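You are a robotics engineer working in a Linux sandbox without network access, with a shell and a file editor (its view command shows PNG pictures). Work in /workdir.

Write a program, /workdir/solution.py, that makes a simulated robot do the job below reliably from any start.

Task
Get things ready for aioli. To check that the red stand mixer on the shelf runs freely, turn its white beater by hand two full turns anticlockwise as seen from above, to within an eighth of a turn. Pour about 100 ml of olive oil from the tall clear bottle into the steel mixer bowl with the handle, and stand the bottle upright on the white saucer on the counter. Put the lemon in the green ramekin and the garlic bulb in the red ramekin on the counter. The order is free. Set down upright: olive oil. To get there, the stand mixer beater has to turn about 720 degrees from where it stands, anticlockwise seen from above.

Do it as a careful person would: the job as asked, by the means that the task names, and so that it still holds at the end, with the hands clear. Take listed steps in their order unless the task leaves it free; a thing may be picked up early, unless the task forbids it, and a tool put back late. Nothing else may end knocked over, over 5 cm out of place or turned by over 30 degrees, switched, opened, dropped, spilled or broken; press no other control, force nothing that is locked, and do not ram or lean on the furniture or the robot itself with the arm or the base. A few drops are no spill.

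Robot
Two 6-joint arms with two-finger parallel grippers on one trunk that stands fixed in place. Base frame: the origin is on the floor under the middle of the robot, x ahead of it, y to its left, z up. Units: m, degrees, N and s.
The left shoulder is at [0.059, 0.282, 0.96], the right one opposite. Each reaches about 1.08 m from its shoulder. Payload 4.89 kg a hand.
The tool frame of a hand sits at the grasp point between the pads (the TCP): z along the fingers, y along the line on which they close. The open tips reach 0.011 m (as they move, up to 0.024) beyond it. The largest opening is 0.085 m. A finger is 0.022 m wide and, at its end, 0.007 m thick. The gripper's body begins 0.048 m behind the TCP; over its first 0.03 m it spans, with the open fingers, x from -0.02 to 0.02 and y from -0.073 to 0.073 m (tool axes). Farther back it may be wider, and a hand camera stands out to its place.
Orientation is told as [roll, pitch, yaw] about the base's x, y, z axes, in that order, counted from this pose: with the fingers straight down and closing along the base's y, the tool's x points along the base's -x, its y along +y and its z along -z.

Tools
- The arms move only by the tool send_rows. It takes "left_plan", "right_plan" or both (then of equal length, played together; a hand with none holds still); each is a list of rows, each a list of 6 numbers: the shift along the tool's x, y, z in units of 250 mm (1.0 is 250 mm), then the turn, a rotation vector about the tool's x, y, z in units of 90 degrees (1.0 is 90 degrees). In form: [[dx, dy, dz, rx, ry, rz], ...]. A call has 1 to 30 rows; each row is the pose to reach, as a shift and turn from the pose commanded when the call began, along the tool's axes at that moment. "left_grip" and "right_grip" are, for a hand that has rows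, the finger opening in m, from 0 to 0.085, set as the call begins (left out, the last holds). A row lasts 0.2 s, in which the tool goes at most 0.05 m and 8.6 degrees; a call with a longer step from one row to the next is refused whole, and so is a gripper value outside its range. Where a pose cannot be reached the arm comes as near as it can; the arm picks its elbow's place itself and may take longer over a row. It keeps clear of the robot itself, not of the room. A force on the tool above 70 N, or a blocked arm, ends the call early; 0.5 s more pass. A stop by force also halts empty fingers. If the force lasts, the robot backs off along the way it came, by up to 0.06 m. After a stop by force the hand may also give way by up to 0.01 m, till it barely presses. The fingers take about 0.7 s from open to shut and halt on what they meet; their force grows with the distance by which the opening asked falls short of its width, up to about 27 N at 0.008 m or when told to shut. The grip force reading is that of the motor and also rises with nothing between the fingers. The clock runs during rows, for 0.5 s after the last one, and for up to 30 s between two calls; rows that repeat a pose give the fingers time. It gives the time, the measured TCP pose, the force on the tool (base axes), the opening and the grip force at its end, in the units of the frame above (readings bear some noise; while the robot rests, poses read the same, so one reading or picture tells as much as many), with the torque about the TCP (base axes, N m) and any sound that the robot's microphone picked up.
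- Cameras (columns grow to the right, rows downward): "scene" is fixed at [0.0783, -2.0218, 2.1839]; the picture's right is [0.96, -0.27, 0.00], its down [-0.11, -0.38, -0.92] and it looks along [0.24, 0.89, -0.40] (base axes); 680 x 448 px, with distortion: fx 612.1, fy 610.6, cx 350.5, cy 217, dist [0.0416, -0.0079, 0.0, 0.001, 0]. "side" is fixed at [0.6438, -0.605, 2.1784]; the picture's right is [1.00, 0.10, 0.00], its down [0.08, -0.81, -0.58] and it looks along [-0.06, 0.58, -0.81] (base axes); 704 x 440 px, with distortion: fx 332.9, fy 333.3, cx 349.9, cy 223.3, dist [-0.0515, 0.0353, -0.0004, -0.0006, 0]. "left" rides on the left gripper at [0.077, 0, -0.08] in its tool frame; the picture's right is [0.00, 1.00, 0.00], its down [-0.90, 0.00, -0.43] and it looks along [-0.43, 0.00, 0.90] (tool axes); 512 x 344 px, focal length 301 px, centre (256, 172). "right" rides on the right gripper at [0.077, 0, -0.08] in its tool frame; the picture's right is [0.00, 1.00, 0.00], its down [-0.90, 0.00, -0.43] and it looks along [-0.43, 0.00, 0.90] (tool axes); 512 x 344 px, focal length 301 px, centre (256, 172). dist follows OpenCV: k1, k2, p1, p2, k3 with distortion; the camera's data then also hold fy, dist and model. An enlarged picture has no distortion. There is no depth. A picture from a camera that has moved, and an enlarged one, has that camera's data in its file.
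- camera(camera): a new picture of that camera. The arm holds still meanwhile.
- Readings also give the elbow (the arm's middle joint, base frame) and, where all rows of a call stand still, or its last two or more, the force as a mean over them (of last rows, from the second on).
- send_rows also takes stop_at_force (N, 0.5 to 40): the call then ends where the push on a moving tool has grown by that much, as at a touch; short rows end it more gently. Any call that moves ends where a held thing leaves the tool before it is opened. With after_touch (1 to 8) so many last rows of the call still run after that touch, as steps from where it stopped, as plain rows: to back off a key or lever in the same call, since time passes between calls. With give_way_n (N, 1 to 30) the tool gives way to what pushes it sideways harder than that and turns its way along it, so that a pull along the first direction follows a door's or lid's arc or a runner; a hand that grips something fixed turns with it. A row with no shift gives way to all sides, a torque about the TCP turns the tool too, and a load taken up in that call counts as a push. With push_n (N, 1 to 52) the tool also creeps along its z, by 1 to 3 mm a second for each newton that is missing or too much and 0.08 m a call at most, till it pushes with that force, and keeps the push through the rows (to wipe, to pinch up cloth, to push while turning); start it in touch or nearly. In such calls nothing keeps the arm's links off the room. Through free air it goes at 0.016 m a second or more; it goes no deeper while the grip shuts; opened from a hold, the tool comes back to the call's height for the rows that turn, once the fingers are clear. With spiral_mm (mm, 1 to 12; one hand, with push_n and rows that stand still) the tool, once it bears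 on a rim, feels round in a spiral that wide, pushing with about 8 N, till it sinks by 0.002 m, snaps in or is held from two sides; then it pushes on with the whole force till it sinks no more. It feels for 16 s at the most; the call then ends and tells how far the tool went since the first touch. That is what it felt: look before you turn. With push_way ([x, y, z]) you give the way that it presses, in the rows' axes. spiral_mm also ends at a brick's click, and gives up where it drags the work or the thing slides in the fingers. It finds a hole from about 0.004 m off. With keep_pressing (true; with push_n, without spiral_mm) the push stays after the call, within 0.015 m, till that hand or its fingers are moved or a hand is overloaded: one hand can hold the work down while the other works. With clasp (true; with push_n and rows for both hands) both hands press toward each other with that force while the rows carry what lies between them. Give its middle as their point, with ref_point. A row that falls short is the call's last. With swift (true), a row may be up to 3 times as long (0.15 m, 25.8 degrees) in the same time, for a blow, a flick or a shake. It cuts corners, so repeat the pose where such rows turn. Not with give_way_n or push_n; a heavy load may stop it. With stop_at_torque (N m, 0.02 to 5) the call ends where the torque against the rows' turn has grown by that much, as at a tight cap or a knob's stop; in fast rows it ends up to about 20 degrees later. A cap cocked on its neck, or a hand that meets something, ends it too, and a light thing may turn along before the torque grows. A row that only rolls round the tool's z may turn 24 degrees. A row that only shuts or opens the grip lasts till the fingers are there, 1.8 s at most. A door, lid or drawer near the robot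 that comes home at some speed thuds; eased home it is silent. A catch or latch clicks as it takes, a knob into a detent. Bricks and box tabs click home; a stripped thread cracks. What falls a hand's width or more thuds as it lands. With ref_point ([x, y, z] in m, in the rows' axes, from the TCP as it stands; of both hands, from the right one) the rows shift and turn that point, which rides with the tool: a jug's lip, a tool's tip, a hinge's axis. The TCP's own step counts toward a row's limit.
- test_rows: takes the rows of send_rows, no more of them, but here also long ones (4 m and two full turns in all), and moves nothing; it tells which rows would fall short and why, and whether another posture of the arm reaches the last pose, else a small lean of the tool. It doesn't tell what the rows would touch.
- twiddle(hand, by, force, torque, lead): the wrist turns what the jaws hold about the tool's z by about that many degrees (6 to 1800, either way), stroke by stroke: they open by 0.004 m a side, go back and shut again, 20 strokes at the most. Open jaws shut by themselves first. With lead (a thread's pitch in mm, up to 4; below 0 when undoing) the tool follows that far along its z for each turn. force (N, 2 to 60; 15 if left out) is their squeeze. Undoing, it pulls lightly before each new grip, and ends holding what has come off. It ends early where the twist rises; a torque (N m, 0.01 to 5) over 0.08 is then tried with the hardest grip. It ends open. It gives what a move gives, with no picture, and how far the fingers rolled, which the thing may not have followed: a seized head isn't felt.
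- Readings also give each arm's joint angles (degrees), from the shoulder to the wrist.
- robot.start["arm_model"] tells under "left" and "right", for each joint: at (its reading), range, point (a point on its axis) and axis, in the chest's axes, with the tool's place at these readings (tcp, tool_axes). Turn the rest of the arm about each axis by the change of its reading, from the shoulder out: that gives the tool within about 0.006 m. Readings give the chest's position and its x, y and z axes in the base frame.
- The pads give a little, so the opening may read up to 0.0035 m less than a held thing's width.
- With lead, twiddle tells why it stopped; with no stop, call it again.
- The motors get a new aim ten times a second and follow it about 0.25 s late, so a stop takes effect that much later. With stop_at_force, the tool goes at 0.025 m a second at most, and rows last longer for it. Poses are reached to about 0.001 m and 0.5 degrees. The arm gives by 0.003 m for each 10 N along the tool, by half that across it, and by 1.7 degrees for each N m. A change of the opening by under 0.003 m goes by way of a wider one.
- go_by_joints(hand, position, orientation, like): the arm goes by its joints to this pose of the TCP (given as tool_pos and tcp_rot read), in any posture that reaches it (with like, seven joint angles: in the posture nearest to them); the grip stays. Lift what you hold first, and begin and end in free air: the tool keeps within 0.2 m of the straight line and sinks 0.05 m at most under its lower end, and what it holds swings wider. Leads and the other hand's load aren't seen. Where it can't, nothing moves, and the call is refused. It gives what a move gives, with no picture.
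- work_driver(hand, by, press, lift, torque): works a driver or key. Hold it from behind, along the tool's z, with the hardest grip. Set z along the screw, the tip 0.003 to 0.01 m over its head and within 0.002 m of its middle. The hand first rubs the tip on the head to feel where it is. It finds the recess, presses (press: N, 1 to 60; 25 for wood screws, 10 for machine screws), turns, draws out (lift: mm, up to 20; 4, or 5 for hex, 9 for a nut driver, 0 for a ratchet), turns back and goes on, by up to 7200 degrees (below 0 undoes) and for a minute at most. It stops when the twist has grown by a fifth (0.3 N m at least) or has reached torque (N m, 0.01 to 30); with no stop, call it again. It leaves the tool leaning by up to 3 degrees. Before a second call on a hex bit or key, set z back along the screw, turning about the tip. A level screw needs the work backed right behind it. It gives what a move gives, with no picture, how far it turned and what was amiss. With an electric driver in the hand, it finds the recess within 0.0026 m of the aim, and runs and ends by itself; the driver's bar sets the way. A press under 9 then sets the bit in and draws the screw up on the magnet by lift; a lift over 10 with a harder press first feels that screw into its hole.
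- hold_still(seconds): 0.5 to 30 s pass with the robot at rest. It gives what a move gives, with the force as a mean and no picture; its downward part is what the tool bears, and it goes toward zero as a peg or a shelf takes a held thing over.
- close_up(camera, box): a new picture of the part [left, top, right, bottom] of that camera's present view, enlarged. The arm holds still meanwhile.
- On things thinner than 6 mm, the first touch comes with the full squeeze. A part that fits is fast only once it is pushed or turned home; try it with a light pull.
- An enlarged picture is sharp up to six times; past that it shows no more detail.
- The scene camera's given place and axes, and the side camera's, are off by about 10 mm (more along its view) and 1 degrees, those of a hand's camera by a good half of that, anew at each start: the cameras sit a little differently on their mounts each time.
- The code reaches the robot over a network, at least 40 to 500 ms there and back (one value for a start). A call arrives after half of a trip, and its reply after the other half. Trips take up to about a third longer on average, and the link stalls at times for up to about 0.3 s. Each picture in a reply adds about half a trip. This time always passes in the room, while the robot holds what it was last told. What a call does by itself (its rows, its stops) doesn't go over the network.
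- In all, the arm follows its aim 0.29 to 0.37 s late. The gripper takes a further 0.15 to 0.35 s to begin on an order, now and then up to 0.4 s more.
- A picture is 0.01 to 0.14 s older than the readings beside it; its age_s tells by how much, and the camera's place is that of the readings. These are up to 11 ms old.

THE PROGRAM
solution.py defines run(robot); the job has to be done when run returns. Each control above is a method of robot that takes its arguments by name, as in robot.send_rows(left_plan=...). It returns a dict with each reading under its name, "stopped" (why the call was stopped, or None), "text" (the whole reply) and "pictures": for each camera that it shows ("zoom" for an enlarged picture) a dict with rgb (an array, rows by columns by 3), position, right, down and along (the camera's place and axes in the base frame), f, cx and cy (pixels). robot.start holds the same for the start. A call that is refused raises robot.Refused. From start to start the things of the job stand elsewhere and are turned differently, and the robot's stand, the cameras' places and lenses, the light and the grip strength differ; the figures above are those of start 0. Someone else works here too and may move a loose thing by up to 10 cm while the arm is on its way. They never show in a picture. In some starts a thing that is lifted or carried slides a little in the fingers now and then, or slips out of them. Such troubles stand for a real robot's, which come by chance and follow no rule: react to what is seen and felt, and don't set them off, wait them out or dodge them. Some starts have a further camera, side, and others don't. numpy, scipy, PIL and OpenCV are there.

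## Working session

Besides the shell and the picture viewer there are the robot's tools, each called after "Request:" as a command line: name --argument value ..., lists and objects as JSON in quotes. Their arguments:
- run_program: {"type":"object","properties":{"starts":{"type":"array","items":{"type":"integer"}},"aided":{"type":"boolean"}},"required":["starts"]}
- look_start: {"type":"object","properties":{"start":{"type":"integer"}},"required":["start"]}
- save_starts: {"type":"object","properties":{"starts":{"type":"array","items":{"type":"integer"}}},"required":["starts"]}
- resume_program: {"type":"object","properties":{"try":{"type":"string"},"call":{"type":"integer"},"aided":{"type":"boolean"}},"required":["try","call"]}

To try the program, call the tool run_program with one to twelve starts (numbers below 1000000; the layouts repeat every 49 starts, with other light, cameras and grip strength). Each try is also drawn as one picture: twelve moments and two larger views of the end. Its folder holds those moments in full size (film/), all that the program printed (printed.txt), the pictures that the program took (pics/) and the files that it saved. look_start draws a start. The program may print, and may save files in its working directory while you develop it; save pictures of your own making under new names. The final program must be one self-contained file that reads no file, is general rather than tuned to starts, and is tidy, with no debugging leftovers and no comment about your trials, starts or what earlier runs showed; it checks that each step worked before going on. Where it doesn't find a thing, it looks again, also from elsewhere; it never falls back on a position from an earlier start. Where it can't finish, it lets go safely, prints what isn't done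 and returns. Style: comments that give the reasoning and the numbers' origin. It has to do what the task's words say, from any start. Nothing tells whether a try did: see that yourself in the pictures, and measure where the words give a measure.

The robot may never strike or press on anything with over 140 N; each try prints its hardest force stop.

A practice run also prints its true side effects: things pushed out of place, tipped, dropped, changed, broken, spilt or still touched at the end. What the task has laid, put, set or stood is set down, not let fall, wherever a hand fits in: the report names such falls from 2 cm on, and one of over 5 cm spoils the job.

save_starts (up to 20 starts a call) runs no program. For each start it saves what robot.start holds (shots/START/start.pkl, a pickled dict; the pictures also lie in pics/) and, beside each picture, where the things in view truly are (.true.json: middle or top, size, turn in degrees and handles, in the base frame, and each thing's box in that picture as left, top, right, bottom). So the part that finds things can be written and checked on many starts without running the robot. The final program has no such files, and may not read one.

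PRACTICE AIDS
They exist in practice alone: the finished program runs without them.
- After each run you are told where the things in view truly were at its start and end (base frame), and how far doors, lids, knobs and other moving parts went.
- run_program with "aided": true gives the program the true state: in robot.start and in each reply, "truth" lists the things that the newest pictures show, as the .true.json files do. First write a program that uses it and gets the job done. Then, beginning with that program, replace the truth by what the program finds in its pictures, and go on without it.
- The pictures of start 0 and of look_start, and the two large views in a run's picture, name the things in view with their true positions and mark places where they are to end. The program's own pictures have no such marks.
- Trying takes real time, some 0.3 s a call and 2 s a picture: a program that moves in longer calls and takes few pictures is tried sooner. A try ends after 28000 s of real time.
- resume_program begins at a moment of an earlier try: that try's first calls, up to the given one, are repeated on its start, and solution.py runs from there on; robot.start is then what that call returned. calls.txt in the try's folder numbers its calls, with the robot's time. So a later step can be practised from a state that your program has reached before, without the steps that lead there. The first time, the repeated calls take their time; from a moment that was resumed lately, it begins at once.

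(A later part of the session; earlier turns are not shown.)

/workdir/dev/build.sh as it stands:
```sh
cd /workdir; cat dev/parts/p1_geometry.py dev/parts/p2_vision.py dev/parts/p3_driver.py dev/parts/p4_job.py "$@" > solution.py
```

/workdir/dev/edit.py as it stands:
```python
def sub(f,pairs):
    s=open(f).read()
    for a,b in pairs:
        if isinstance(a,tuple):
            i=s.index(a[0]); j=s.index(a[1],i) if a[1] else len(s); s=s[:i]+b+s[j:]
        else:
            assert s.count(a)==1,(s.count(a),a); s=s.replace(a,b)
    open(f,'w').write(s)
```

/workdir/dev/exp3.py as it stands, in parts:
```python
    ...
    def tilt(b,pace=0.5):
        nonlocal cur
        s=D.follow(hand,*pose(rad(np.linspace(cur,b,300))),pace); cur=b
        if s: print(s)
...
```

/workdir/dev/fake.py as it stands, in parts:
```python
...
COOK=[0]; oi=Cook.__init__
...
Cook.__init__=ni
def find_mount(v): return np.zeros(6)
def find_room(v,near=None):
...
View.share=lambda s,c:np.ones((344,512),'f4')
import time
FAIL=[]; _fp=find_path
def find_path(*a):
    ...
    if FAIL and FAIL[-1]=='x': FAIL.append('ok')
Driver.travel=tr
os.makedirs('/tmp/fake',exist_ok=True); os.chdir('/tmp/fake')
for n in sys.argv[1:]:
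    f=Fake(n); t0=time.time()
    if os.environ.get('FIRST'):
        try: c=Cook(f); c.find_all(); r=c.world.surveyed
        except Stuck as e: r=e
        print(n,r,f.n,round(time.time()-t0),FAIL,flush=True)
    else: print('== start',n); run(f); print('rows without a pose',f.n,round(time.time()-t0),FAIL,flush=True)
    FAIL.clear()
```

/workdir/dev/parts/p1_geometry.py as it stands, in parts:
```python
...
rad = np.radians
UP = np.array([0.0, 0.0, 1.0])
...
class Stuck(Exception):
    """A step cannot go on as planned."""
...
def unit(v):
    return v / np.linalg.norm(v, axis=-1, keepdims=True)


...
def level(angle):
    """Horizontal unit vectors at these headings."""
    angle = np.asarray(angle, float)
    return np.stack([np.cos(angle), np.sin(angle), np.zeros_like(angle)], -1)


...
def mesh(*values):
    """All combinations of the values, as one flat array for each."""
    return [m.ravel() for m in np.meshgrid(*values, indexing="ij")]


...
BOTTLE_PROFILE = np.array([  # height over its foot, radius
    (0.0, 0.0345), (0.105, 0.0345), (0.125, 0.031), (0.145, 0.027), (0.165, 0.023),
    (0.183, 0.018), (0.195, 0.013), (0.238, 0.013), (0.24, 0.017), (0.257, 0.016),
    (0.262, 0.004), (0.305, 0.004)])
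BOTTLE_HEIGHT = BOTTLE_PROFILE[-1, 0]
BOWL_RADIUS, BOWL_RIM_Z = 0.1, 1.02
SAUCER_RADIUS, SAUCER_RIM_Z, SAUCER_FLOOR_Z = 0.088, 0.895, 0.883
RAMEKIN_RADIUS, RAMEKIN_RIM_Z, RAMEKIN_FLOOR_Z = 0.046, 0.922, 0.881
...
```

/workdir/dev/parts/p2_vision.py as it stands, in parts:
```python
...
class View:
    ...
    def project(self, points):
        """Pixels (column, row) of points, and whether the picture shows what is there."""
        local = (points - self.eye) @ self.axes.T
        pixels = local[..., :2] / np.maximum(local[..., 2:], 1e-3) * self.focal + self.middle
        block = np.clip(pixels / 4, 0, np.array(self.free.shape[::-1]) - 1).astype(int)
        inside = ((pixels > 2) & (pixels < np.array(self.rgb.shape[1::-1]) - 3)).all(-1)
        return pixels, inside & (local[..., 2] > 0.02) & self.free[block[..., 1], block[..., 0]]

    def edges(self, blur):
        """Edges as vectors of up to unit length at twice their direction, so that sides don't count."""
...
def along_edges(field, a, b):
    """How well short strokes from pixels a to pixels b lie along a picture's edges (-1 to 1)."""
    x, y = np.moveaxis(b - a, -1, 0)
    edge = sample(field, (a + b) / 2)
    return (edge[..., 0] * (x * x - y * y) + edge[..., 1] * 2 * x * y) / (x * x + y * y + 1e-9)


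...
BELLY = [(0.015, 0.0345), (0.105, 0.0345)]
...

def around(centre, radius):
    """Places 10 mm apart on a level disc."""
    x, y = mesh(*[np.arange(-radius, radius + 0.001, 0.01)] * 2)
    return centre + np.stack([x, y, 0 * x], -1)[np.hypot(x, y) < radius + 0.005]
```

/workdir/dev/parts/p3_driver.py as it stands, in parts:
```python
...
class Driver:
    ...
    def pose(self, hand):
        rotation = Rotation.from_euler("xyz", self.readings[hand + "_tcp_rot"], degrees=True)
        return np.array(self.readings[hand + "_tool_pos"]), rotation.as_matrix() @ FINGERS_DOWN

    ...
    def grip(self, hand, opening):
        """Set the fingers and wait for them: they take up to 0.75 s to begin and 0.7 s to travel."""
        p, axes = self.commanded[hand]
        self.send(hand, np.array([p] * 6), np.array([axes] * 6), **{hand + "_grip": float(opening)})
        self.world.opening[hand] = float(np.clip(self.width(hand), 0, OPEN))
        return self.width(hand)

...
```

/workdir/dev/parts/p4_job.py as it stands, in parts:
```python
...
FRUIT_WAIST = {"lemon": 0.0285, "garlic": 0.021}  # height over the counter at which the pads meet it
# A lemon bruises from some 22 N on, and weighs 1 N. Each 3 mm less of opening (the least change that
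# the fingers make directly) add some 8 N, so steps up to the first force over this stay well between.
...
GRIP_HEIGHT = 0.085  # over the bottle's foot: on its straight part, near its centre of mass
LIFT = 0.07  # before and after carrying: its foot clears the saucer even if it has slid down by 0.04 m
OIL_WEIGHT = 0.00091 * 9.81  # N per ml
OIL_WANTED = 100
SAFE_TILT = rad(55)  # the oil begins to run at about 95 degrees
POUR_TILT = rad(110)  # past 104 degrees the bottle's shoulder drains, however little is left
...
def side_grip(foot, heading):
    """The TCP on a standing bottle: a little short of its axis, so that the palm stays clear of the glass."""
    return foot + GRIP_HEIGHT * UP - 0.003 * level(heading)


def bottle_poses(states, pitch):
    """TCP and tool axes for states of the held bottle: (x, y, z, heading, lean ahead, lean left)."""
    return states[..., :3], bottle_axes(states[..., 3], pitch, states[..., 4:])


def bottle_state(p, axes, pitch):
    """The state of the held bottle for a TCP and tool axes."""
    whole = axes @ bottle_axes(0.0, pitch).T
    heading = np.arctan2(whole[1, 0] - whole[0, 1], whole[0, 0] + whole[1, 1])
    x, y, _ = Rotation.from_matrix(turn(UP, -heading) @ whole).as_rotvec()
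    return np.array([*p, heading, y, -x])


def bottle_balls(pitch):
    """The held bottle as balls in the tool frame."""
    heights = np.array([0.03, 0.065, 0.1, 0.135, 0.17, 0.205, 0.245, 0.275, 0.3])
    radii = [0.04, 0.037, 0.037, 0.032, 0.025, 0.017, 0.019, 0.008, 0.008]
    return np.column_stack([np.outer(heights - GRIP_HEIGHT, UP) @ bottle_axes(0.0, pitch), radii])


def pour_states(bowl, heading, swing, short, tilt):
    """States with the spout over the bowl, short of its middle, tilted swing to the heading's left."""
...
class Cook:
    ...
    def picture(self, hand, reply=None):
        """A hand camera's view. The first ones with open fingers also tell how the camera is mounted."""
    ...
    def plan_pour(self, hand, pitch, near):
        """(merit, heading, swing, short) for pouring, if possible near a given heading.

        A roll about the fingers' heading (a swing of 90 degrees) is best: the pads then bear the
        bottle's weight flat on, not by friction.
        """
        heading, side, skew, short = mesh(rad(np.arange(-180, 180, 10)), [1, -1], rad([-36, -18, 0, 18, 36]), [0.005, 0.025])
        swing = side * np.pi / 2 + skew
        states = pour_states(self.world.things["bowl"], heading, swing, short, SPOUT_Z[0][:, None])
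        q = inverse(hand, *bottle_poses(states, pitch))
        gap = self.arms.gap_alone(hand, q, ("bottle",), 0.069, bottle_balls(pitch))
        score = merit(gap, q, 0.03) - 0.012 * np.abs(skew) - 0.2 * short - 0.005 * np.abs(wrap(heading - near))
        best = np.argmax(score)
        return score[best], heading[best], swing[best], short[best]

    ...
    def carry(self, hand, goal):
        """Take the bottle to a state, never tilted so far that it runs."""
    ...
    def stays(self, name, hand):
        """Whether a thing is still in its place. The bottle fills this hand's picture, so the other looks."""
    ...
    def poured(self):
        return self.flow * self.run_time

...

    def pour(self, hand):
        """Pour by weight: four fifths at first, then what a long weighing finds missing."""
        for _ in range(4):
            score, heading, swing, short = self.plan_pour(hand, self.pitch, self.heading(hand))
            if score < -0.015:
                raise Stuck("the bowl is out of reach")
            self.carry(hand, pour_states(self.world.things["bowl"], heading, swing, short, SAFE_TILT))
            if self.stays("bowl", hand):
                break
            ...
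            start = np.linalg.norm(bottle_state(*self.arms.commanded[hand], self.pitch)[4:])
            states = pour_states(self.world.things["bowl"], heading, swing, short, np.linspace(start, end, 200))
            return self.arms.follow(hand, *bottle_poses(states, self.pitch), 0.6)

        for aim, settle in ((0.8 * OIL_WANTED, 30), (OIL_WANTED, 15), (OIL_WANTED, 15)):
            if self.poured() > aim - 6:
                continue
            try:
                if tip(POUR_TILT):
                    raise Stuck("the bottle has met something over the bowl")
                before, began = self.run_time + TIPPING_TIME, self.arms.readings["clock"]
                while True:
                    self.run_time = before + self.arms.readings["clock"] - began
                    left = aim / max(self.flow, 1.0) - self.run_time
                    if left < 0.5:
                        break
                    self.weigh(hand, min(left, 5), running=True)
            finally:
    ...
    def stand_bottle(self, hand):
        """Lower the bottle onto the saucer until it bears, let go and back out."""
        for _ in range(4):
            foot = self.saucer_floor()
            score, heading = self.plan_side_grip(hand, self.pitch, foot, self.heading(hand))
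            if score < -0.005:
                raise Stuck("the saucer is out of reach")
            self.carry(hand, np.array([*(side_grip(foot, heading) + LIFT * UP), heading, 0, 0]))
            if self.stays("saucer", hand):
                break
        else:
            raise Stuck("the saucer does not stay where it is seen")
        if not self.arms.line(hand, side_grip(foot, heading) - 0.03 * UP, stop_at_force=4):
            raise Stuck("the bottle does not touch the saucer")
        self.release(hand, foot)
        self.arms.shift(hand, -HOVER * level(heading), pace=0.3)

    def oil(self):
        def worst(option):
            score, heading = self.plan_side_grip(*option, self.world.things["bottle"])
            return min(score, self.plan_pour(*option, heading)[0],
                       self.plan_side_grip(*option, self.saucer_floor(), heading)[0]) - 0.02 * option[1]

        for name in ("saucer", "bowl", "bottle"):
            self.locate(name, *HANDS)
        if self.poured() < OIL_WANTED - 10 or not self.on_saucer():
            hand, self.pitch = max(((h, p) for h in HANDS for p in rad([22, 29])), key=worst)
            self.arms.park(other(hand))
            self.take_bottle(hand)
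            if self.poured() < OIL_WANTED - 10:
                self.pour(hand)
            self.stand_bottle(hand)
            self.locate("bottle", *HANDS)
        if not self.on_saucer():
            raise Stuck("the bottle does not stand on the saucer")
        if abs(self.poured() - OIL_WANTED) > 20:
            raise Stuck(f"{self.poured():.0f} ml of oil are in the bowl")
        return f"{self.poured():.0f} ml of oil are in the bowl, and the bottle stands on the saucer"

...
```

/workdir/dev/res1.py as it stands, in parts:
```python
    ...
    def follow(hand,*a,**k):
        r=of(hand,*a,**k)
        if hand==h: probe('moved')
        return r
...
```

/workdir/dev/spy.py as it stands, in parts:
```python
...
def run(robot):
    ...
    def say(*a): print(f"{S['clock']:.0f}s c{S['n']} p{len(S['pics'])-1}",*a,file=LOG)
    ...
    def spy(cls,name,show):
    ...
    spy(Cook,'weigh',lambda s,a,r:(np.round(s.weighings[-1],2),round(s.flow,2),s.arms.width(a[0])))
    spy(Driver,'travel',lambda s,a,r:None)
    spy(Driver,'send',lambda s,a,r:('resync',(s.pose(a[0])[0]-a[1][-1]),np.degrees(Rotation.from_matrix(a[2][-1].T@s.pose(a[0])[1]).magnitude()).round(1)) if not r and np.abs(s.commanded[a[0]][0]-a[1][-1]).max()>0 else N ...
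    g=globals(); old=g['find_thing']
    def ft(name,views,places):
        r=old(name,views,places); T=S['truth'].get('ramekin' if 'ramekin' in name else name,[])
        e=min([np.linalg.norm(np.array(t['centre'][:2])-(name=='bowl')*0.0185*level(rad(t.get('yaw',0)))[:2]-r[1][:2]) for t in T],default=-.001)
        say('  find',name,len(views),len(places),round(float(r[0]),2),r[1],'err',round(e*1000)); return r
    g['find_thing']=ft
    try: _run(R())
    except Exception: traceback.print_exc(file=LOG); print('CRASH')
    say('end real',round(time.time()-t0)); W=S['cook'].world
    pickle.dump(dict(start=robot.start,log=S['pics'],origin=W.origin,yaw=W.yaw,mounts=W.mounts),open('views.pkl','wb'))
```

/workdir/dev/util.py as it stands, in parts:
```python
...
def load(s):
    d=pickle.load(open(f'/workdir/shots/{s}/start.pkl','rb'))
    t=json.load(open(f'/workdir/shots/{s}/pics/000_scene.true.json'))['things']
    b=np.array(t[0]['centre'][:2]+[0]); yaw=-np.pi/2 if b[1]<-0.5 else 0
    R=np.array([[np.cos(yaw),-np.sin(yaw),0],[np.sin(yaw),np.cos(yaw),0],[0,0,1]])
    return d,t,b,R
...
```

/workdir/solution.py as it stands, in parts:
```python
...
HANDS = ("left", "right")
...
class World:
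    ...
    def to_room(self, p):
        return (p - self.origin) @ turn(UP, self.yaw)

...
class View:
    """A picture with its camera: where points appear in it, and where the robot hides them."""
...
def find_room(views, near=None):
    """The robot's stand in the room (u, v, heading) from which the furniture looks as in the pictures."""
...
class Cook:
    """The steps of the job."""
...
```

```bash
cd /workdir/dev; export OMP_NUM_THREADS=1; for s in 14 9 104 114 117 119 120 122 123 125 126 127; do grep -h "find_all\|find_beater" ../runs/018_start$s/log.txt | sed 's/{.*//; s/np.float64//; s/array//' | tr '\n' ' '; echo; done; cat > /tmp/d.py <<'EOF'
import sys,pickle,numpy as np,time,util
exec(open('/workdir/solution.py').read())
np.set_printoptions(precision=1,suppress=True,linewidth=200)
for n in sys.argv[1:]:
    D=pickle.load(open(f'/workdir/runs/018_start{n}/views.pkl','rb')); st=D['start']; _,t,b,Rm=util.load(int(n)%49)
    class R: start=st
    c=Cook(R); W=c.world; W.origin=b; W.yaw=-np.pi/2 if b[1]<-0.5 else 0.; true=np.array([*W.to_room(np.zeros(3))[:2],-W.yaw]); W.mounts=D['mounts']
    fixed=[View(p,W) for k,p in st['pictures'].items() if k not in HANDS]; V=[]
    for e in D['log'][:9]:
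        W.opening,W.joints,W.load=e['opening'],e['joints'],e['load']; V.append(View(e['pic'],W,e['hand']))
    f=lambda s:(s-true)*[1000,1000,57.3]
    print(n,f(find_room(fixed+V,true)),f(find_room(V,true)),f(find_room(fixed,true)),[f(find_room([v],true)) for v in V])
    cv2.imwrite('/tmp/a.png',np.vstack([np.hstack([v.rgb[::2,::2,::-1] for v in V[i:i+4]]) for i in (1,5)]))
EOF
python3 - 14 < /tmp/d.py
```

```text
132s c29 p11 find_all (([0.799, 0.244, 0.   ]), (-0.1),  142s c33 p13 find_beater [ 0.801  0.27  -0.   ] 
98s c21 p10 find_all (([0.649, 0.627, 0.   ]), (0.1),  111s c25 p12 find_beater [0.652 0.622 0.   ] 
95s c22 p10 find_all (([0.8  , 0.249, 0.   ]), (-0.3),  107s c27 p12 find_beater [0.801 0.269 0.   ] 
100s c22 p10 find_all (([0.803, 0.25 , 0.   ]), (-0.3),  116s c27 p12 find_beater [0.802 0.27  0.   ] 
92s c22 p10 find_all (([0.799, 0.249, 0.   ]), (-0.5),  105s c27 p12 find_beater [0.801 0.27  0.   ] 
84s c18 p9 find_all (([0.849, 0.324, 0.   ]), (0.3),  96s c22 p11 find_beater [0.854 0.32  0.   ] 
89s c21 p10 find_all (([0.747, 0.324, 0.   ]), (-0.0),  99s c25 p12 find_beater [0.75 0.32 0.  ] 
104s c21 p10 find_all (([0.853, 0.32 , 0.   ]), (0.2),  115s c25 p12 find_beater [0.852 0.32  0.   ] 
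94s c22 p10 find_all (([0.856, 0.263, 0.   ]), (-0.7),  103s c26 p12 find_beater [0.85  0.272 0.   ] 
107s c22 p10 find_all (([0.748, 0.266, 0.   ]), (0.2),  122s c27 p12 find_beater [ 0.751  0.27  -0.   ] 
94s c20 p9 find_all (([0.79, 0.27, 0.  ]), (0.6),  110s c25 p11 find_beater [0.804 0.27  0.   ] 
89s c20 p9 find_all (([0.846, 0.322, 0.   ]), (0.3),  115s c30 p14 find_beater [ 0.854  0.319 -0.   ] 
14 [ 1.5 25.3  0.1] [ 3.3 32.2 -0.1] [-2.7  5.8  0.4] [array([ 2.4, 30.9,  0.3]), array([ 0.5, -9.4,  0.9]), array([12. , -9.8, -0.7]), array([-7.2, -7. , -0.2]), array([ 4.4, 23. , -0.3]), array([-21.4,  32.9,  -3.2]), array([13.9, 14.4, -1.8]), array([-6.8, 55.2, -1.4]), array([-1.4,  2.3, -0.5])]
```

```bash
cd /workdir/dev; export OMP_NUM_THREADS=1; python3 - <<'EOF'
from edit import sub
sub('parts/p2_vision.py',[
('''def around(centre, radius):''','''def find_pitch(view, p, axes):
    """The angle by which the fingers at this pose dip against the bottle that they hold, to within 4 degrees.

    The hand's own camera sees the bottle below the grip. The nearer the foot swings to it, the
    farther apart the two flanks appear.
    """
    pitch, radius = rad(np.arange(-15, 45))[:, None, None], BELLY[0][1]
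    along = -np.cos(pitch) * axes[:, 0] - np.sin(pitch) * axes[:, 2]
    middle = p + SHORT_OF_AXIS * axes[:, 2] + np.linspace(-0.07, -0.02, 21)[:, None] * along
    sight = np.cross(np.cross(along, view.eye - middle), along)
    toward, near = unit(sight), radius / np.linalg.norm(sight, axis=-1, keepdims=True)
    score = 0
    for side in (1, -1):
        pixels, _ = view.project(middle + radius * (near * toward + side * np.sqrt(1 - near ** 2) * np.cross(along, toward)))
        score += along_edges(view.edges(2), pixels[:, :-1], pixels[:, 1:]).mean(1)
    return pitch.ravel()[np.argmax(score)]


def around(centre, radius):'''),
])
sub('parts/p1_geometry.py',[
('''BOTTLE_HEIGHT = BOTTLE_PROFILE[-1, 0]
''','''BOTTLE_HEIGHT = BOTTLE_PROFILE[-1, 0]
SHORT_OF_AXIS = 0.003  # where the TCP holds the bottle, so that the palm stays clear of the glass
'''),
])
sub('parts/p4_job.py',[
('# A lemon bruises from some 22 N on, and weighs 1 N.','# A lemon is crushed by about 30 N, and weighs 1 N.'),
('''    """The TCP on a standing bottle: a little short of its axis, so that the palm stays clear of the glass."""
    return foot + GRIP_HEIGHT * UP - 0.003 * level(heading)''','''    """The TCP on a standing bottle."""
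    return foot + GRIP_HEIGHT * UP - SHORT_OF_AXIS * level(heading)'''),
('''OIL_WEIGHT = 0.00091''','''PITCHES, LEAST_PITCH = rad([22, 29]), rad(12)  # of the fingers on it; below the least, the hand meets the counter
OIL_WEIGHT = 0.00091'''),
('for h in HANDS for p in rad([22, 29]))','for h in HANDS for p in PITCHES)'),
(('''        A roll about the fingers' heading (a swing''','''        swing = side * np.pi / 2 + skew'''),
'''        The hand rolls about its heading (a swing of 90 degrees), so that the pads bear the bottle
        flat on. Any skew from that turns a part of the 0.4 N m of the tilted bottle onto the pads'
        friction, which holds 0.1 to 0.2 N m; beyond that, it swings in the fingers.
        """
        heading, side, skew, short = mesh(rad(np.arange(-180, 180, 5)), [1, -1], rad([-10, -5, 0, 5, 10]), [0.005, 0.025])
'''),
('- 0.012 * np.abs(skew) - 0.2 * short','- 0.06 * np.abs(skew) - 0.2 * short'),
(('''    def pour(self, hand):''','''            try:
                if tip(POUR_TILT)'''),'''    def over_bowl(self, hand):
        """Bring the bottle over the bowl, just short of running. Returns a function that tips it to a tilt."""
        def tip(end):
            start = np.linalg.norm(bottle_state(*self.arms.commanded[hand], self.pitch)[4:])
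            states = pour_states(self.world.things["bowl"], heading, swing, short, np.linspace(start, end, 200))
            return self.arms.follow(hand, *bottle_poses(states, self.pitch), 0.6)

        for _ in range(4):
            score, heading, swing, short = self.plan_pour(hand, self.pitch, self.heading(hand))
            if score < -0.02:
                raise Stuck("the bowl is out of reach")
            self.carry(hand, pour_states(self.world.things["bowl"], heading, swing, short, SAFE_TILT))
            if self.stays("bowl", hand):
                return tip
        raise Stuck("the bowl does not stay where it is seen")

    def pour(self, hand):
        """Pour by weight: four fifths at first, then what a long weighing finds missing."""
        for aim, settle in ((0.8 * OIL_WANTED, 30), (OIL_WANTED, 15), (OIL_WANTED, 15)):
            if self.poured() > aim - 6:
                continue
            tip = self.over_bowl(hand)
'''),
('''        """Lower the bottle onto the saucer until it bears, let go and back out."""
''','''        """Lower the bottle onto the saucer until it bears, let go and back out."""
        seen = find_pitch(self.picture(hand), *self.arms.pose(hand))
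        if seen < self.pitch - rad(8):
            # It has swung in the fingers. Where the hand cannot make up for all of that, the bottle
            # rights itself from up to 20 degrees as they open.
            self.pitch = max(seen, LEAST_PITCH)
            self.world.load[hand] = bottle_balls(self.pitch)
'''),
])
sub('spy.py',[("    g['find_thing']=ft\n","""    g['find_thing']=ft
    ofp=g['find_pitch']
    def fp(*a): r=ofp(*a); say('pitch seen',round(np.degrees(r)),'held',round(np.degrees(S['cook'].pitch))); return r
    g['find_pitch']=fp
    spy(Cook,'plan_pour',lambda s,a,r:(a[0],round(r[0],3),np.degrees(r[1:3]),r[3]) if s.held else None)
""")])
sub('fake.py',[("def find_mount(v):","def find_pitch(*a): return COOK[0].pitch\ndef find_mount(v):"),
("import time\n","import time,warnings; warnings.simplefilter('ignore')\n"),
("    else: print('== start',n); run(f); print('rows without a pose',f.n,round(time.time()-t0),FAIL,flush=True)",
"""    else:
        import io,contextlib; o=io.StringIO()
        with contextlib.redirect_stdout(o): run(f)
        print(n,[l for l in o.getvalue().splitlines() if not l.startswith('Done')],f.n,round(time.time()-t0),FAIL,PL,flush=True); PL.clear()"""),
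("Driver.travel=tr\n","""Driver.travel=tr
PL=[]; _pp=Cook.plan_pour
def pp(s,*a):
    r=_pp(s,*a)
    if s.held: PL.append(f'{a[0][0]} {1000*r[0]:.0f} {np.degrees(r[1]):.0f} {np.degrees(r[2]):.0f}')
    return r
Cook.plan_pour=pp
""")])
EOF
sed -n '/def pour(self/,/def stand_bottle/p' parts/p4_job.py; sh build.sh; (python3 - $(seq 0 2 48) < fake.py > /tmp/f0.txt 2>&1 &  python3 - $(seq 1 2 47) < fake.py > /tmp/f1.txt 2>&1; wait) ; cat /tmp/f0.txt /tmp/f1.txt | sort -n | tr -d "'"
```

```text
    def pour(self, hand):
        """Pour by weight: four fifths at first, then what a long weighing finds missing."""
        for aim, settle in ((0.8 * OIL_WANTED, 30), (OIL_WANTED, 15), (OIL_WANTED, 15)):
            if self.poured() > aim - 6:
                continue
            tip = self.over_bowl(hand)
            try:
                if tip(POUR_TILT):
                    raise Stuck("the bottle has met something over the bowl")
                before, began = self.run_time + TIPPING_TIME, self.arms.readings["clock"]
                while True:
                    self.run_time = before + self.arms.readings["clock"] - began
                    left = aim / max(self.flow, 1.0) - self.run_time
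                    if left < 0.5:
                        break
                    self.weigh(hand, min(left, 5), running=True)
            finally:
                tip(SAFE_TILT)
            self.weigh(hand, settle)

    def stand_bottle(self, hand):
Still running in the background as job /tmp/bash_jobs.1000/6397ac47138e (pid 6306).
```

```bash
cat /tmp/f0.txt /tmp/f1.txt | sort -n; ls /tmp/bash_jobs.1000/6397ac47138e; cat /tmp/bash_jobs.1000/6397ac47138e/rc
```

```text
0 [] 0 28 [] ['l 23 5 85', 'l 23 5 85']
1 [] 0 29 [] ['l -6 -10 90', 'l -3 -10 90']
2 [] 0 29 [] ['r 27 40 90', 'r 29 40 90']
3 [] 0 33 ['x', 'ok'] ['r 26 75 -90', 'r 29 75 -90']
4 [] 0 30 [] ['r 4 80 -90', 'r 9 80 -90']
5 [] 0 32 [] ['r 23 85 -90', 'r 28 85 -90']
6 [] 0 30 [] ['r 16 80 -90', 'r 20 80 -90']
7 [] 0 27 [] ['l -6 -10 90', 'l -4 -10 90']
8 [] 0 28 [] ['l 24 0 90', 'l 24 0 90']
9 [] 0 35 [] ['l 28 -20 90', 'l 29 -20 90']
10 [] 0 32 [] ['r 26 75 -90', 'r 29 75 -90']
11 [] 0 21 [] ['r 29 45 90', 'r 29 45 90']
12 [] 0 24 [] ['r 24 75 -90', 'r 29 75 -90']
13 [] 0 25 [] ['l 21 -5 90', 'l 22 -5 90']
14 [] 0 28 [] ['r 19 85 -90', 'r 25 85 -90']
15 [] 0 27 [] ['r 25 45 90', 'r 25 45 90']
16 [] 0 31 [] ['r 24 80 -90', 'r 29 80 -90']
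17 [] 0 25 [] ['l -3 100 -80', 'l -3 100 -80']
18 [] 0 30 [] ['l 21 155 -90', 'l 28 155 -90']
19 [] 0 32 [] ['r 23 85 -90', 'r 28 85 -90']
20 [] 0 26 [] ['r 27 70 -90', 'r 29 70 -90']
21 [] 0 21 [] ['l 7 -10 90', 'l 10 -10 90']
22 [] 0 27 [] ['r 23 80 -90', 'r 25 80 -90']
23 [] 0 34 [] ['r 26 75 -90', 'r 28 75 -90']
24 [] 0 27 [] ['r 23 80 -90', 'r 29 80 -90']
25 [] 0 28 [] ['l 23 10 85', 'l 23 10 85']
26 [] 0 38 [] ['r 26 75 -90', 'r 29 75 -90']
27 [] 0 30 [] ['r 25 45 90', 'r 25 45 90']
28 [] 0 23 [] ['r 23 50 90', 'r 24 50 90']
29 [] 0 38 ['x', 'ok'] ['l 7 -10 90', 'l 11 -10 90']
30 [] 0 33 [] ['l 9 130 -80', 'l 19 130 -80']
31 [] 0 29 [] ['r 26 45 90', 'r 27 45 90']
32 [] 0 33 ['x', 'ok'] ['r 20 80 -90', 'r 26 80 -90']
33 [] 0 25 [] ['r 25 75 -90', 'r 29 75 -90']
34 [] 0 24 [] ['l 17 -5 90', 'l 19 -5 90']
35 [] 0 27 [] ['r 18 -15 -90', 'r 22 -15 -90']
36 [] 0 27 [] ['r 24 75 -90', 'r 29 75 -90']
37 [] 0 28 [] ['l 9 135 -85', 'l 20 135 -85']
38 [] 0 26 [] ['r 28 50 90', 'r 29 50 90']
39 [] 0 25 [] ['l 7 135 -80', 'l 19 135 -80']
40 [] 0 23 [] ['l 25 0 90', 'l 27 0 90']
41 [] 0 30 [] ['l 6 135 -80', 'l 16 135 -80']
pid
stderr
stdout
waitercat: /tmp/bash_jobs.1000/6397ac47138e/rc: No such file or directory
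```

```bash
cd /workdir; wc -l solution.py dev/parts/*; cat dev/parts/p1_geometry.py
```

```text
  1635 solution.py
   379 dev/parts/p1_geometry.py
   340 dev/parts/p2_vision.py
   191 dev/parts/p3_driver.py
   725 dev/parts/p4_job.py
  3270 total
"""Get things ready for aioli.

The kitchen's furniture is known by its measures, but not where the robot stands in it, nor
where the loose things are: both are found in the pictures. Every move is planned with a
model of the arms against that furniture and those things, so either arm may do any step.

Units are m, N, s and radians. "Base" is the robot's frame. "Room" has its origin on the floor
under the beater's axis, u into the tiled wall and v to the left along it.
"""
import contextlib

import cv2
import numpy as np
from scipy import ndimage
from scipy.spatial.transform import Rotation

rad = np.radians
UP = np.array([0.0, 0.0, 1.0])
HANDS = ("left", "right")


class Stuck(Exception):
    """A step cannot go on as planned."""


class NoWay(Stuck):
    """No free way to a goal was found, so nothing has moved."""


def unit(v):
    return v / np.linalg.norm(v, axis=-1, keepdims=True)


def dot(a, b):
    return np.einsum("...i,...i->...", a, b)


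def level(angle):
    """Horizontal unit vectors at these headings."""
    angle = np.asarray(angle, float)
    return np.stack([np.cos(angle), np.sin(angle), np.zeros_like(angle)], -1)


def turn(axis, angle):
    """Rotation matrices about a unit axis."""
    vector = np.asarray(axis, float) * np.asarray(angle, float)[..., None]
    return Rotation.from_rotvec(vector.reshape(-1, 3)).as_matrix().reshape(vector.shape + (3,))


def tool_axes(y, z):
    """Tool orientations from the closing line y and the fingers' direction z."""
    y, z = np.broadcast_arrays(y, z)
    return np.stack([np.cross(y, z), y, z], -1)


def mesh(*values):
    """All combinations of the values, as one flat array for each."""
    return [m.ravel() for m in np.meshgrid(*values, indexing="ij")]


def wrap(angle, period=2 * np.pi):
    return (angle + period / 2) % period - period / 2


# ------------------------------------------------------------------------------- the arms
# Link lengths from robot.start["arm_model"]. The formulas are those of the right arm; the left
# is its mirror image in y.
SHOULDER = np.array([0.06, -0.42, 0.96])
UPPER_ARM, FOREARM, WRIST_ASIDE, WRIST_AHEAD, WRIST_TO_TCP = 0.425, 0.392, 0.134, 0.1, 0.242
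MIRROR = {"right": np.array([1.0, 1.0, 1.0]), "left": np.array([1.0, -1.0, 1.0])}
FINGERS_DOWN = np.diag([-1.0, 1.0, -1.0])
# The joints' ranges less a margin. The elbow and the fifth joint also keep off their straight
# positions, so that rows of tool poses lead the arm through one and the same posture.
JOINT_LOW = rad([-160, -85, 10, -58, 16, -167])
JOINT_HIGH = rad([160, 104, 158, 265, 149, 167])
# How far a joint's turn moves the hand, roughly (m per radian): the measure of a path's length.
JOINT_WEIGHT = np.array([0.7, 0.7, 0.55, 0.3, 0.3, 0.15])
OPEN = 0.085
CAMERA_IN_TOOL = np.array([0.077, 0.0, -0.08])
CAMERA_AXES = np.array([(0, 1, 0), (-0.9028, 0, -0.43), (-0.43, 0, 0.9028)])  # right, down, along


def forward(hand, q):
    """TCP positions, tool axes and the links (as capsules: end, end, radius) for joints q."""
    q1, q2, q3, q4, q5, q6 = np.moveaxis(np.asarray(q, float), -1, 0)
    out, aside = level(q1), level(q1 + np.pi / 2)

    def leaning(angle):
        return np.sin(angle)[..., None] * out + np.cos(angle)[..., None] * UP

    shoulder = SHOULDER + 0 * out
    elbow = shoulder + UPPER_ARM * leaning(q2)
    wrist1 = elbow + FOREARM * leaning(q2 + q3)
    ahead = leaning(q2 + q3 - q4 + np.pi / 2)
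    wrist2 = wrist1 + WRIST_ASIDE * aside
    wrist3 = wrist2 + WRIST_AHEAD * ahead
    z = np.cos(q5)[..., None] * aside + np.sin(q5)[..., None] * np.cross(aside, ahead)
    y = np.sin(q6)[..., None] * ahead + np.cos(q6)[..., None] * np.cross(ahead, z)
    # Radii of the housings as seen in the pictures, with 5 mm to spare.
    links = [(shoulder - 0.14 * UP, shoulder + 0.01 * UP, 0.07),
             (shoulder, shoulder + 0.15 * aside, 0.07),
             (shoulder + 0.138 * aside, elbow + 0.138 * aside, 0.058),
             (elbow + 0.15 * aside, elbow + 0.01 * aside, 0.068),
             (elbow + 0.007 * aside, wrist1 + 0.007 * aside, 0.048),
             (wrist1 - 0.025 * aside, wrist2, 0.048),
             (wrist2 - 0.025 * ahead, wrist3, 0.048),
             (wrist3 - 0.025 * z, wrist3 + 0.14 * z, 0.046)]
    m = MIRROR[hand]
    return ((wrist3 + WRIST_TO_TCP * z) * m, tool_axes(y * m * m[1], z * m),
            [(a * m, b * m, r) for a, b, r in links])


def inverse(hand, p, axes):
    """Joints for tool poses, in the elbow-up posture of the start; NaN where there are none."""
    m = MIRROR[hand]
    y, z = axes[..., 1] * m * m[1], axes[..., 2] * m
    reach = p * m - WRIST_TO_TCP * z - SHOULDER
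    with np.errstate(invalid="ignore", divide="ignore"):
        q1 = (np.arctan2(reach[..., 1], reach[..., 0])
              - np.arcsin(WRIST_ASIDE / np.hypot(reach[..., 0], reach[..., 1])))
        out, aside = level(q1), level(q1 + np.pi / 2)
        q5 = np.arccos(dot(z, aside))
        pitch = np.arctan2(-dot(z, out), -z[..., 2])
        ahead = np.cos(pitch)[..., None] * out - np.sin(pitch)[..., None] * UP
        q6 = np.arctan2(dot(y, ahead), dot(y, np.cross(ahead, z)))
        reach = reach - WRIST_AHEAD * ahead
        r, h = dot(reach, out), reach[..., 2]
        q3 = np.arccos((r * r + h * h - UPPER_ARM ** 2 - FOREARM ** 2) / (2 * UPPER_ARM * FOREARM))
        q2 = np.arctan2(r, h) - np.arctan2(FOREARM * np.sin(q3), UPPER_ARM + FOREARM * np.cos(q3))
    middle = (JOINT_LOW[3] + JOINT_HIGH[3]) / 2
    q = np.stack([wrap(q1), q2, q3, wrap(q2 + q3 - pitch - middle) + middle, q5, q6], -1)
    q[~np.all((q >= JOINT_LOW) & (q <= JOINT_HIGH), -1)] = np.nan
    return q


def finger_reach(opening):
    """How far the tips stand beyond the TCP: 11 mm open, 24 mm shut, on an arc between."""
    return 0.024 - 0.013 * (opening / OPEN) ** 2


def hand_balls(opening):
    """The gripper as balls (x, y, z, radius) in the tool frame."""
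    half, tip = opening / 2, finger_reach(opening)
    balls = [(0, 0, -0.085, 0.04),  # palm
             (0.086, 0, -0.095, 0.019), (0.06, 0, -0.11, 0.012),  # camera and its stalk
             (-0.042, 0, -0.095, 0.027)]  # the box on the back of the hand
    for s in (-1, 1):
        balls += [(0, s * (0.03 + 0.55 * half), -0.063, 0.023),  # knuckle
                  (0, s * (half + 0.014), tip - 0.048, 0.016)]
        # A finger's end is 22 by 7 mm: small balls along its two edges.
        balls += [(x, s * (half + r), tip - back, r) for x in (-0.0075, 0.0075)
                  for back, r in ((0.0035, 0.0035), (0.013, 0.004), (0.024, 0.0055))]
    return np.array(balls)


def to_segment(points, a, b):
    """Distances from points to segments."""
    along = b - a
    t = np.clip(dot(points - a, along) / np.maximum(dot(along, along), 1e-12), 0, 1)
    off = points - a - t[..., None] * along
    return np.sqrt(dot(off, off))


# ---------------------------------------------------------------------------- the kitchen
# Measures of the fixed furniture in the room frame, triangulated from hand-camera pictures.
COUNTER_Z = 0.87
COUNTER_U = (-0.42, 0.26)
SINKS = [(-0.25, -0.045, -0.255, -0.015), (-0.27, 0.095, -1.075, -0.465)]  # u, u, v, v
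SHELF_U, SHELF_Z = -0.063, 1.344
BAY_V = (-0.283, 0.23)
ROOM_BOXES = np.array([  # u, u, v, v, z, z
    (COUNTER_U[0], 1, -3, 1, 0, COUNTER_Z),  # the counter comes first
    (COUNTER_U[1], 1, -3, 1, 0, 3),  # tiled wall
    (-3, 1, 0.30, 1, 0, 3),  # window wall with its frames
    (-3, 0.1, 0.265, 1, 0.985, 1.09),  # sill and window handle
    (SHELF_U, 1, -3, 1, SHELF_Z, 1.39),  # lowest shelf board
    (SHELF_U, 1, -3, BAY_V[0], SHELF_Z, 3), (SHELF_U, 1, BAY_V[1], 1, SHELF_Z, 3),
    (SHELF_U, 1, -3, 1, 1.84, 3), (0.075, 1, -3, 1, SHELF_Z, 3),  # around the mixer's bay
    (-0.115, 1, -0.115, 0.115, 1.385, 1.43),  # the mixer's foot
    (-0.045, 1, -0.06, 0.06, 1.605, 1.8), (-0.115, 1, -0.06, 0.06, 1.65, 1.8),  # head, handle
    (-0.05, 1, 0.12, 0.23, 1.39, 1.445),  # its plug
    (0.03, 1, -0.283, -0.09, 1.39, 1.5),  # the spare bowl beside it
    (-0.12, 1, -1.4, -1.1, 0, 1.06)])  # soap and sponge
ROOM_RODS = [  # end, end, radius
    ((0.05, 0.117, 0.87), (0.05, 0.117, 1.13), 0.062),  # paper towels
    ((-0.046, -0.135, 0.87), (-0.046, -0.135, 0.925), 0.026),  # drinking water tap
    ((-0.046, -0.135, 0.92), (-0.046, -0.135, 1.05), 0.013),
    ((-0.055, -0.135, 1.06), (-0.085, -0.135, 1.082), 0.018),
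    ((-0.105, -0.135, 1.082), (-0.135, -0.135, 1.06), 0.018),
    ((-0.145, -0.135, 1.05), (-0.145, -0.135, 0.985), 0.015),
    ((-0.046, -0.135, 0.92), (-0.046, -0.19, 0.92), 0.016),  # its lever
    ((-0.046, -0.187, 0.92), (-0.046, -0.2, 1.01), 0.009),
    ((0.2, -0.79, 0.87), (0.2, -0.79, 1.2), 0.04),  # mixer tap
    ((0.2, -0.79, 0.93), (0.2, -0.87, 1.0), 0.035),
    ((0.2, -0.79, 1.2), (0.03, -0.79, 1.2), 0.05),
    ((0.012, -0.79, 1.2), (0.012, -0.79, 1.06), 0.025)]
# The robot's own table and camera mast, in the base frame.
TABLE = np.array([(-0.16, 0.2, -0.57, 0.57, 0, 0.81)])
MAST = [((-0.1, 0, 0.8), (-0.1, 0, 1.5), 0.05), ((-0.07, 0, 1.55), (-0.02, 0, 1.54), 0.09)]

# The loose things, all taken as round about an upright axis.
BOTTLE_PROFILE = np.array([  # height over its foot, radius
    (0.0, 0.0345), (0.105, 0.0345), (0.125, 0.031), (0.145, 0.027), (0.165, 0.023),
    (0.183, 0.018), (0.195, 0.013), (0.238, 0.013), (0.24, 0.017), (0.257, 0.016),
    (0.262, 0.004), (0.305, 0.004)])
BOTTLE_HEIGHT = BOTTLE_PROFILE[-1, 0]
SHORT_OF_AXIS = 0.003  # where the TCP holds the bottle, so that the palm stays clear of the glass
BOWL_RADIUS, BOWL_RIM_Z = 0.1, 1.02
SAUCER_RADIUS, SAUCER_RIM_Z, SAUCER_FLOOR_Z = 0.088, 0.895, 0.883
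RAMEKIN_RADIUS, RAMEKIN_RIM_Z, RAMEKIN_FLOOR_Z = 0.046, 0.922, 0.881
FRUIT_SIZE = {"lemon": (0.084, 0.058, 0.057), "garlic": (0.056, 0.056, 0.051)}
RAMEKIN_WALL = [((0.0435, 0.87), (0.0435, 0.9195), 0.003)]
SECTIONS = {  # strokes (radius, z) to (radius, z) with a thickness, turned about the axis
    "bottle": [((0, 0.87), (0, 0.98), 0.035), ((0, 0.98), (0, 1.03), 0.027),
               ((0, 1.03), (0, 1.12), 0.018), ((0, 1.12), (0, 1.172), 0.006)],
    "bowl": [((0.06, 0.88), (0.095, 0.95), 0.004), ((0.095, 0.95), (0.1, 1.017), 0.004),
             ((0.12, 0.945), (0.125, 0.99), 0.012)],  # the handle, wherever it points
    "saucer": [((0, 0.88), (0.083, 0.889), 0.006)],
    "green ramekin": RAMEKIN_WALL, "red ramekin": RAMEKIN_WALL,
    "lemon": [((0, 0.899), (0.013, 0.899), 0.029)],
    "garlic": [((0, 0.888), (0, 0.894), 0.028)]}


def to_boxes(points, boxes):
    """Distance from points to the nearest of some boxes (below 0 inside)."""
    nearest = np.inf
    x, y, z = (np.ascontiguousarray(points[..., i]) for i in range(3))
    for x0, x1, y0, y1, z0, z1 in boxes:
        dx, dy, dz = np.maximum(x0 - x, x - x1), np.maximum(y0 - y, y - y1), np.maximum(z0 - z, z - z1)
        outside = np.sqrt(np.maximum(dx, 0) ** 2 + np.maximum(dy, 0) ** 2 + np.maximum(dz, 0) ** 2)
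        nearest = np.minimum(nearest, outside + np.minimum(np.maximum(np.maximum(dx, dy), dz), 0))
    return nearest


class World:
    """What is known so far: the room's place, the things' places and the state of the arms."""

    def __init__(self):
        self.origin, self.yaw = np.zeros(3), 0.0
        self.doubt = 0.03  # how far off the room's place is while it rests on the first pictures
        self.things = {}  # name: the point on the counter under its middle
        self.joints = {}
        self.opening = dict.fromkeys(HANDS, OPEN)
        self.load = dict.fromkeys(HANDS)  # balls, in the tool frame, of what a hand holds
        self.mounts = {}  # how each hand's camera sits off its given place
        self.surveyed = False

    def stand_at(self, stand):
        """Take the robot to stand at (u, v) in the room, with that heading."""
        self.yaw = -stand[2]
        self.origin = -turn(UP, self.yaw) @ (stand * [1, 1, 0])

    def to_room(self, p):
        return (p - self.origin) @ turn(UP, self.yaw)

    def to_base(self, p):
        return np.asarray(p, float) @ turn(UP, self.yaw).T + self.origin

    def distance(self, points, skip=()):
        """Distance from points to the furniture and to the things that are not skipped."""
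        room = self.to_room(points)
        d = to_boxes(room, ROOM_BOXES[1:])
        for a, b, r in ROOM_RODS + ([] if "beater" in skip else [(1.5 * UP, 1.56 * UP, 0.06)]):
            d = np.minimum(d, to_segment(room, np.array(a), np.array(b)) - r)
        d -= self.doubt
        if "counter" not in skip:
            d = np.minimum(d, to_boxes(room, ROOM_BOXES[:1]))
        if not self.surveyed and "unknown" not in skip:
            # Until the tall things are found, they may stand anywhere on the counter.
            d = np.minimum(d, to_boxes(room, [(COUNTER_U[0] - self.doubt, 1, -3, 1, 0, COUNTER_Z + BOTTLE_HEIGHT)]))
        for name, at in self.things.items():
            if name not in skip:
                flat = np.stack([np.hypot(points[..., 0] - at[0], points[..., 1] - at[1]),
                                 points[..., 2] - at[2] + COUNTER_Z], -1)
                for a, b, r in SECTIONS[name]:
                    d = np.minimum(d, to_segment(flat, np.array(a), np.array(b)) - r)
        return d

    def body(self, hand):
        """Capsules around an arm as it stands, with its hand and load."""
        p, axes, links = forward(hand, self.joints[hand])
        balls = [(0, y, z, 0.035) for y in (-0.045, 0.045) for z in (-0.06, -0.01)] + [(0.07, 0, -0.095, 0.035)]
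        if self.load[hand] is not None:
            balls += list(self.load[hand])
        return links + [(p + axes @ b[:3], p + axes @ b[:3], b[3]) for b in map(np.array, balls)]

    def to_robot(self, points, hand):
        """Distance from points to the robot's table, its mast and the arm other than this."""
        d = to_boxes(points, TABLE)
        for a, b, r in MAST + self.body(other(hand)):
            d = np.minimum(d, to_segment(points, np.asarray(a), np.asarray(b)) - r)
        return d

    def gap(self, hand, q, skip=(), opening=None, load=False):
        """For each set of joints, how near the arm, hand and load come to anything (-1: no pose)."""
        q = np.asarray(q, float)
        flat = q.reshape(-1, 6)
        result = np.full(len(flat), -1.0)
        valid = np.flatnonzero(~np.isnan(flat[:, 0]))
        balls = hand_balls(self.opening[hand] if opening is None else opening)
        load = self.load[hand] if load is False else load
        if load is not None:
            balls = np.vstack([balls, load])
        for i in range(0, len(valid), 400):  # in portions that fit the processor's cache
            p, axes, links = forward(hand, flat[valid[i:i + 400]])
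            centres, radii = [], []
            for (a, b, r), count in zip(links[2:], (7, 3, 9, 4, 4, 5)):
                centres.append(a[:, None] + np.linspace(0, 1, count)[:, None] * (b - a)[:, None])
                radii += [r] * count
            centres.append(p[:, None] + balls[:, :3] @ np.swapaxes(axes, 1, 2))
            centres, radii = np.concatenate(centres, 1), np.concatenate([radii, balls[:, 3]])
            d = np.minimum(self.distance(centres, skip), self.to_robot(centres, hand)) - radii
            # The arm against itself: from the wrist on (ball 19) against the trunk and the upper
            # arm, and from the last wrist link on (ball 27) against the forearm.
            for link, first in ((0, 19), (1, 19), (2, 23), (4, 28)):
                a, b, r = links[link]
                own = to_segment(centres[:, first:], a[:, None], b[:, None]) - r - radii[first:]
                d[:, first:] = np.minimum(d[:, first:], own)
            result[valid[i:i + 400]] = d.min(1)
        return result.reshape(q.shape[:-1])


def other(hand):
    return "left" if hand == "right" else "right"


def find_path(start, goal, is_free, draw, weight, rng):
    """A polyline through free states (RRT-Connect, then shortened), or None."""

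    def line(a, b):
        count = int(np.linalg.norm((b - a) * weight) / 0.012) + 2
        return a + np.linspace(0, 1, count)[1:, None] * (b - a)

    def grow(tree, target, limit):
        nodes, parents = tree
        near = int(np.argmin(np.linalg.norm((np.array(nodes) - target) * weight, axis=1)))
        states = line(nodes[near], target)
        free = is_free(states[:limit])
        count = len(free) if free.all() else int(np.argmin(free))
        if count:
            nodes.append(states[count - 1])
            parents.append(near)
        return count, count == len(states)

    def branch(tree):
        chain, i = [], len(tree[0]) - 1
        while i >= 0:
            chain.append(tree[0][i])
            i = tree[1][i]
        return chain

    if is_free(line(start, goal)).all():
        return np.array([start, goal])
    trees = ([start], [-1]), ([goal], [-1])
    for attempt in range(700):
        this, that = trees[attempt % 2], trees[1 - attempt % 2]
        # Narrow ways mostly run near the straight one, so the draws are pulled toward it by a random share.
        straight = start + rng.random() * (goal - start)
        if grow(this, straight + rng.random() * (draw() - straight), 20)[0] and grow(that, this[0][-1], None)[1]:
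            break
    else:
        return None
    path = branch(trees[0])[::-1] + branch(trees[1])[1:]
    for _ in range(40):
        if len(path) < 3:
            break
        i, j = np.sort(rng.choice(len(path) - 1, 2, replace=False))
        a, b = (path[k] + rng.random() * (path[k + 1] - path[k]) for k in (i, j))
        if is_free(line(a, b)).all():
            path = path[:i + 1] + [a, b] + path[j + 1:]


def densify(path, weight):
    """The states along a polyline, some 4 mm apart."""
    length = np.concatenate([[0], np.cumsum(np.linalg.norm(np.diff(path, axis=0) * weight, axis=1))])
    s = np.linspace(0, length[-1], int(length[-1] / 0.004) + 2)
    return np.stack([np.interp(s, length, column) for column in path.T], -1)
```

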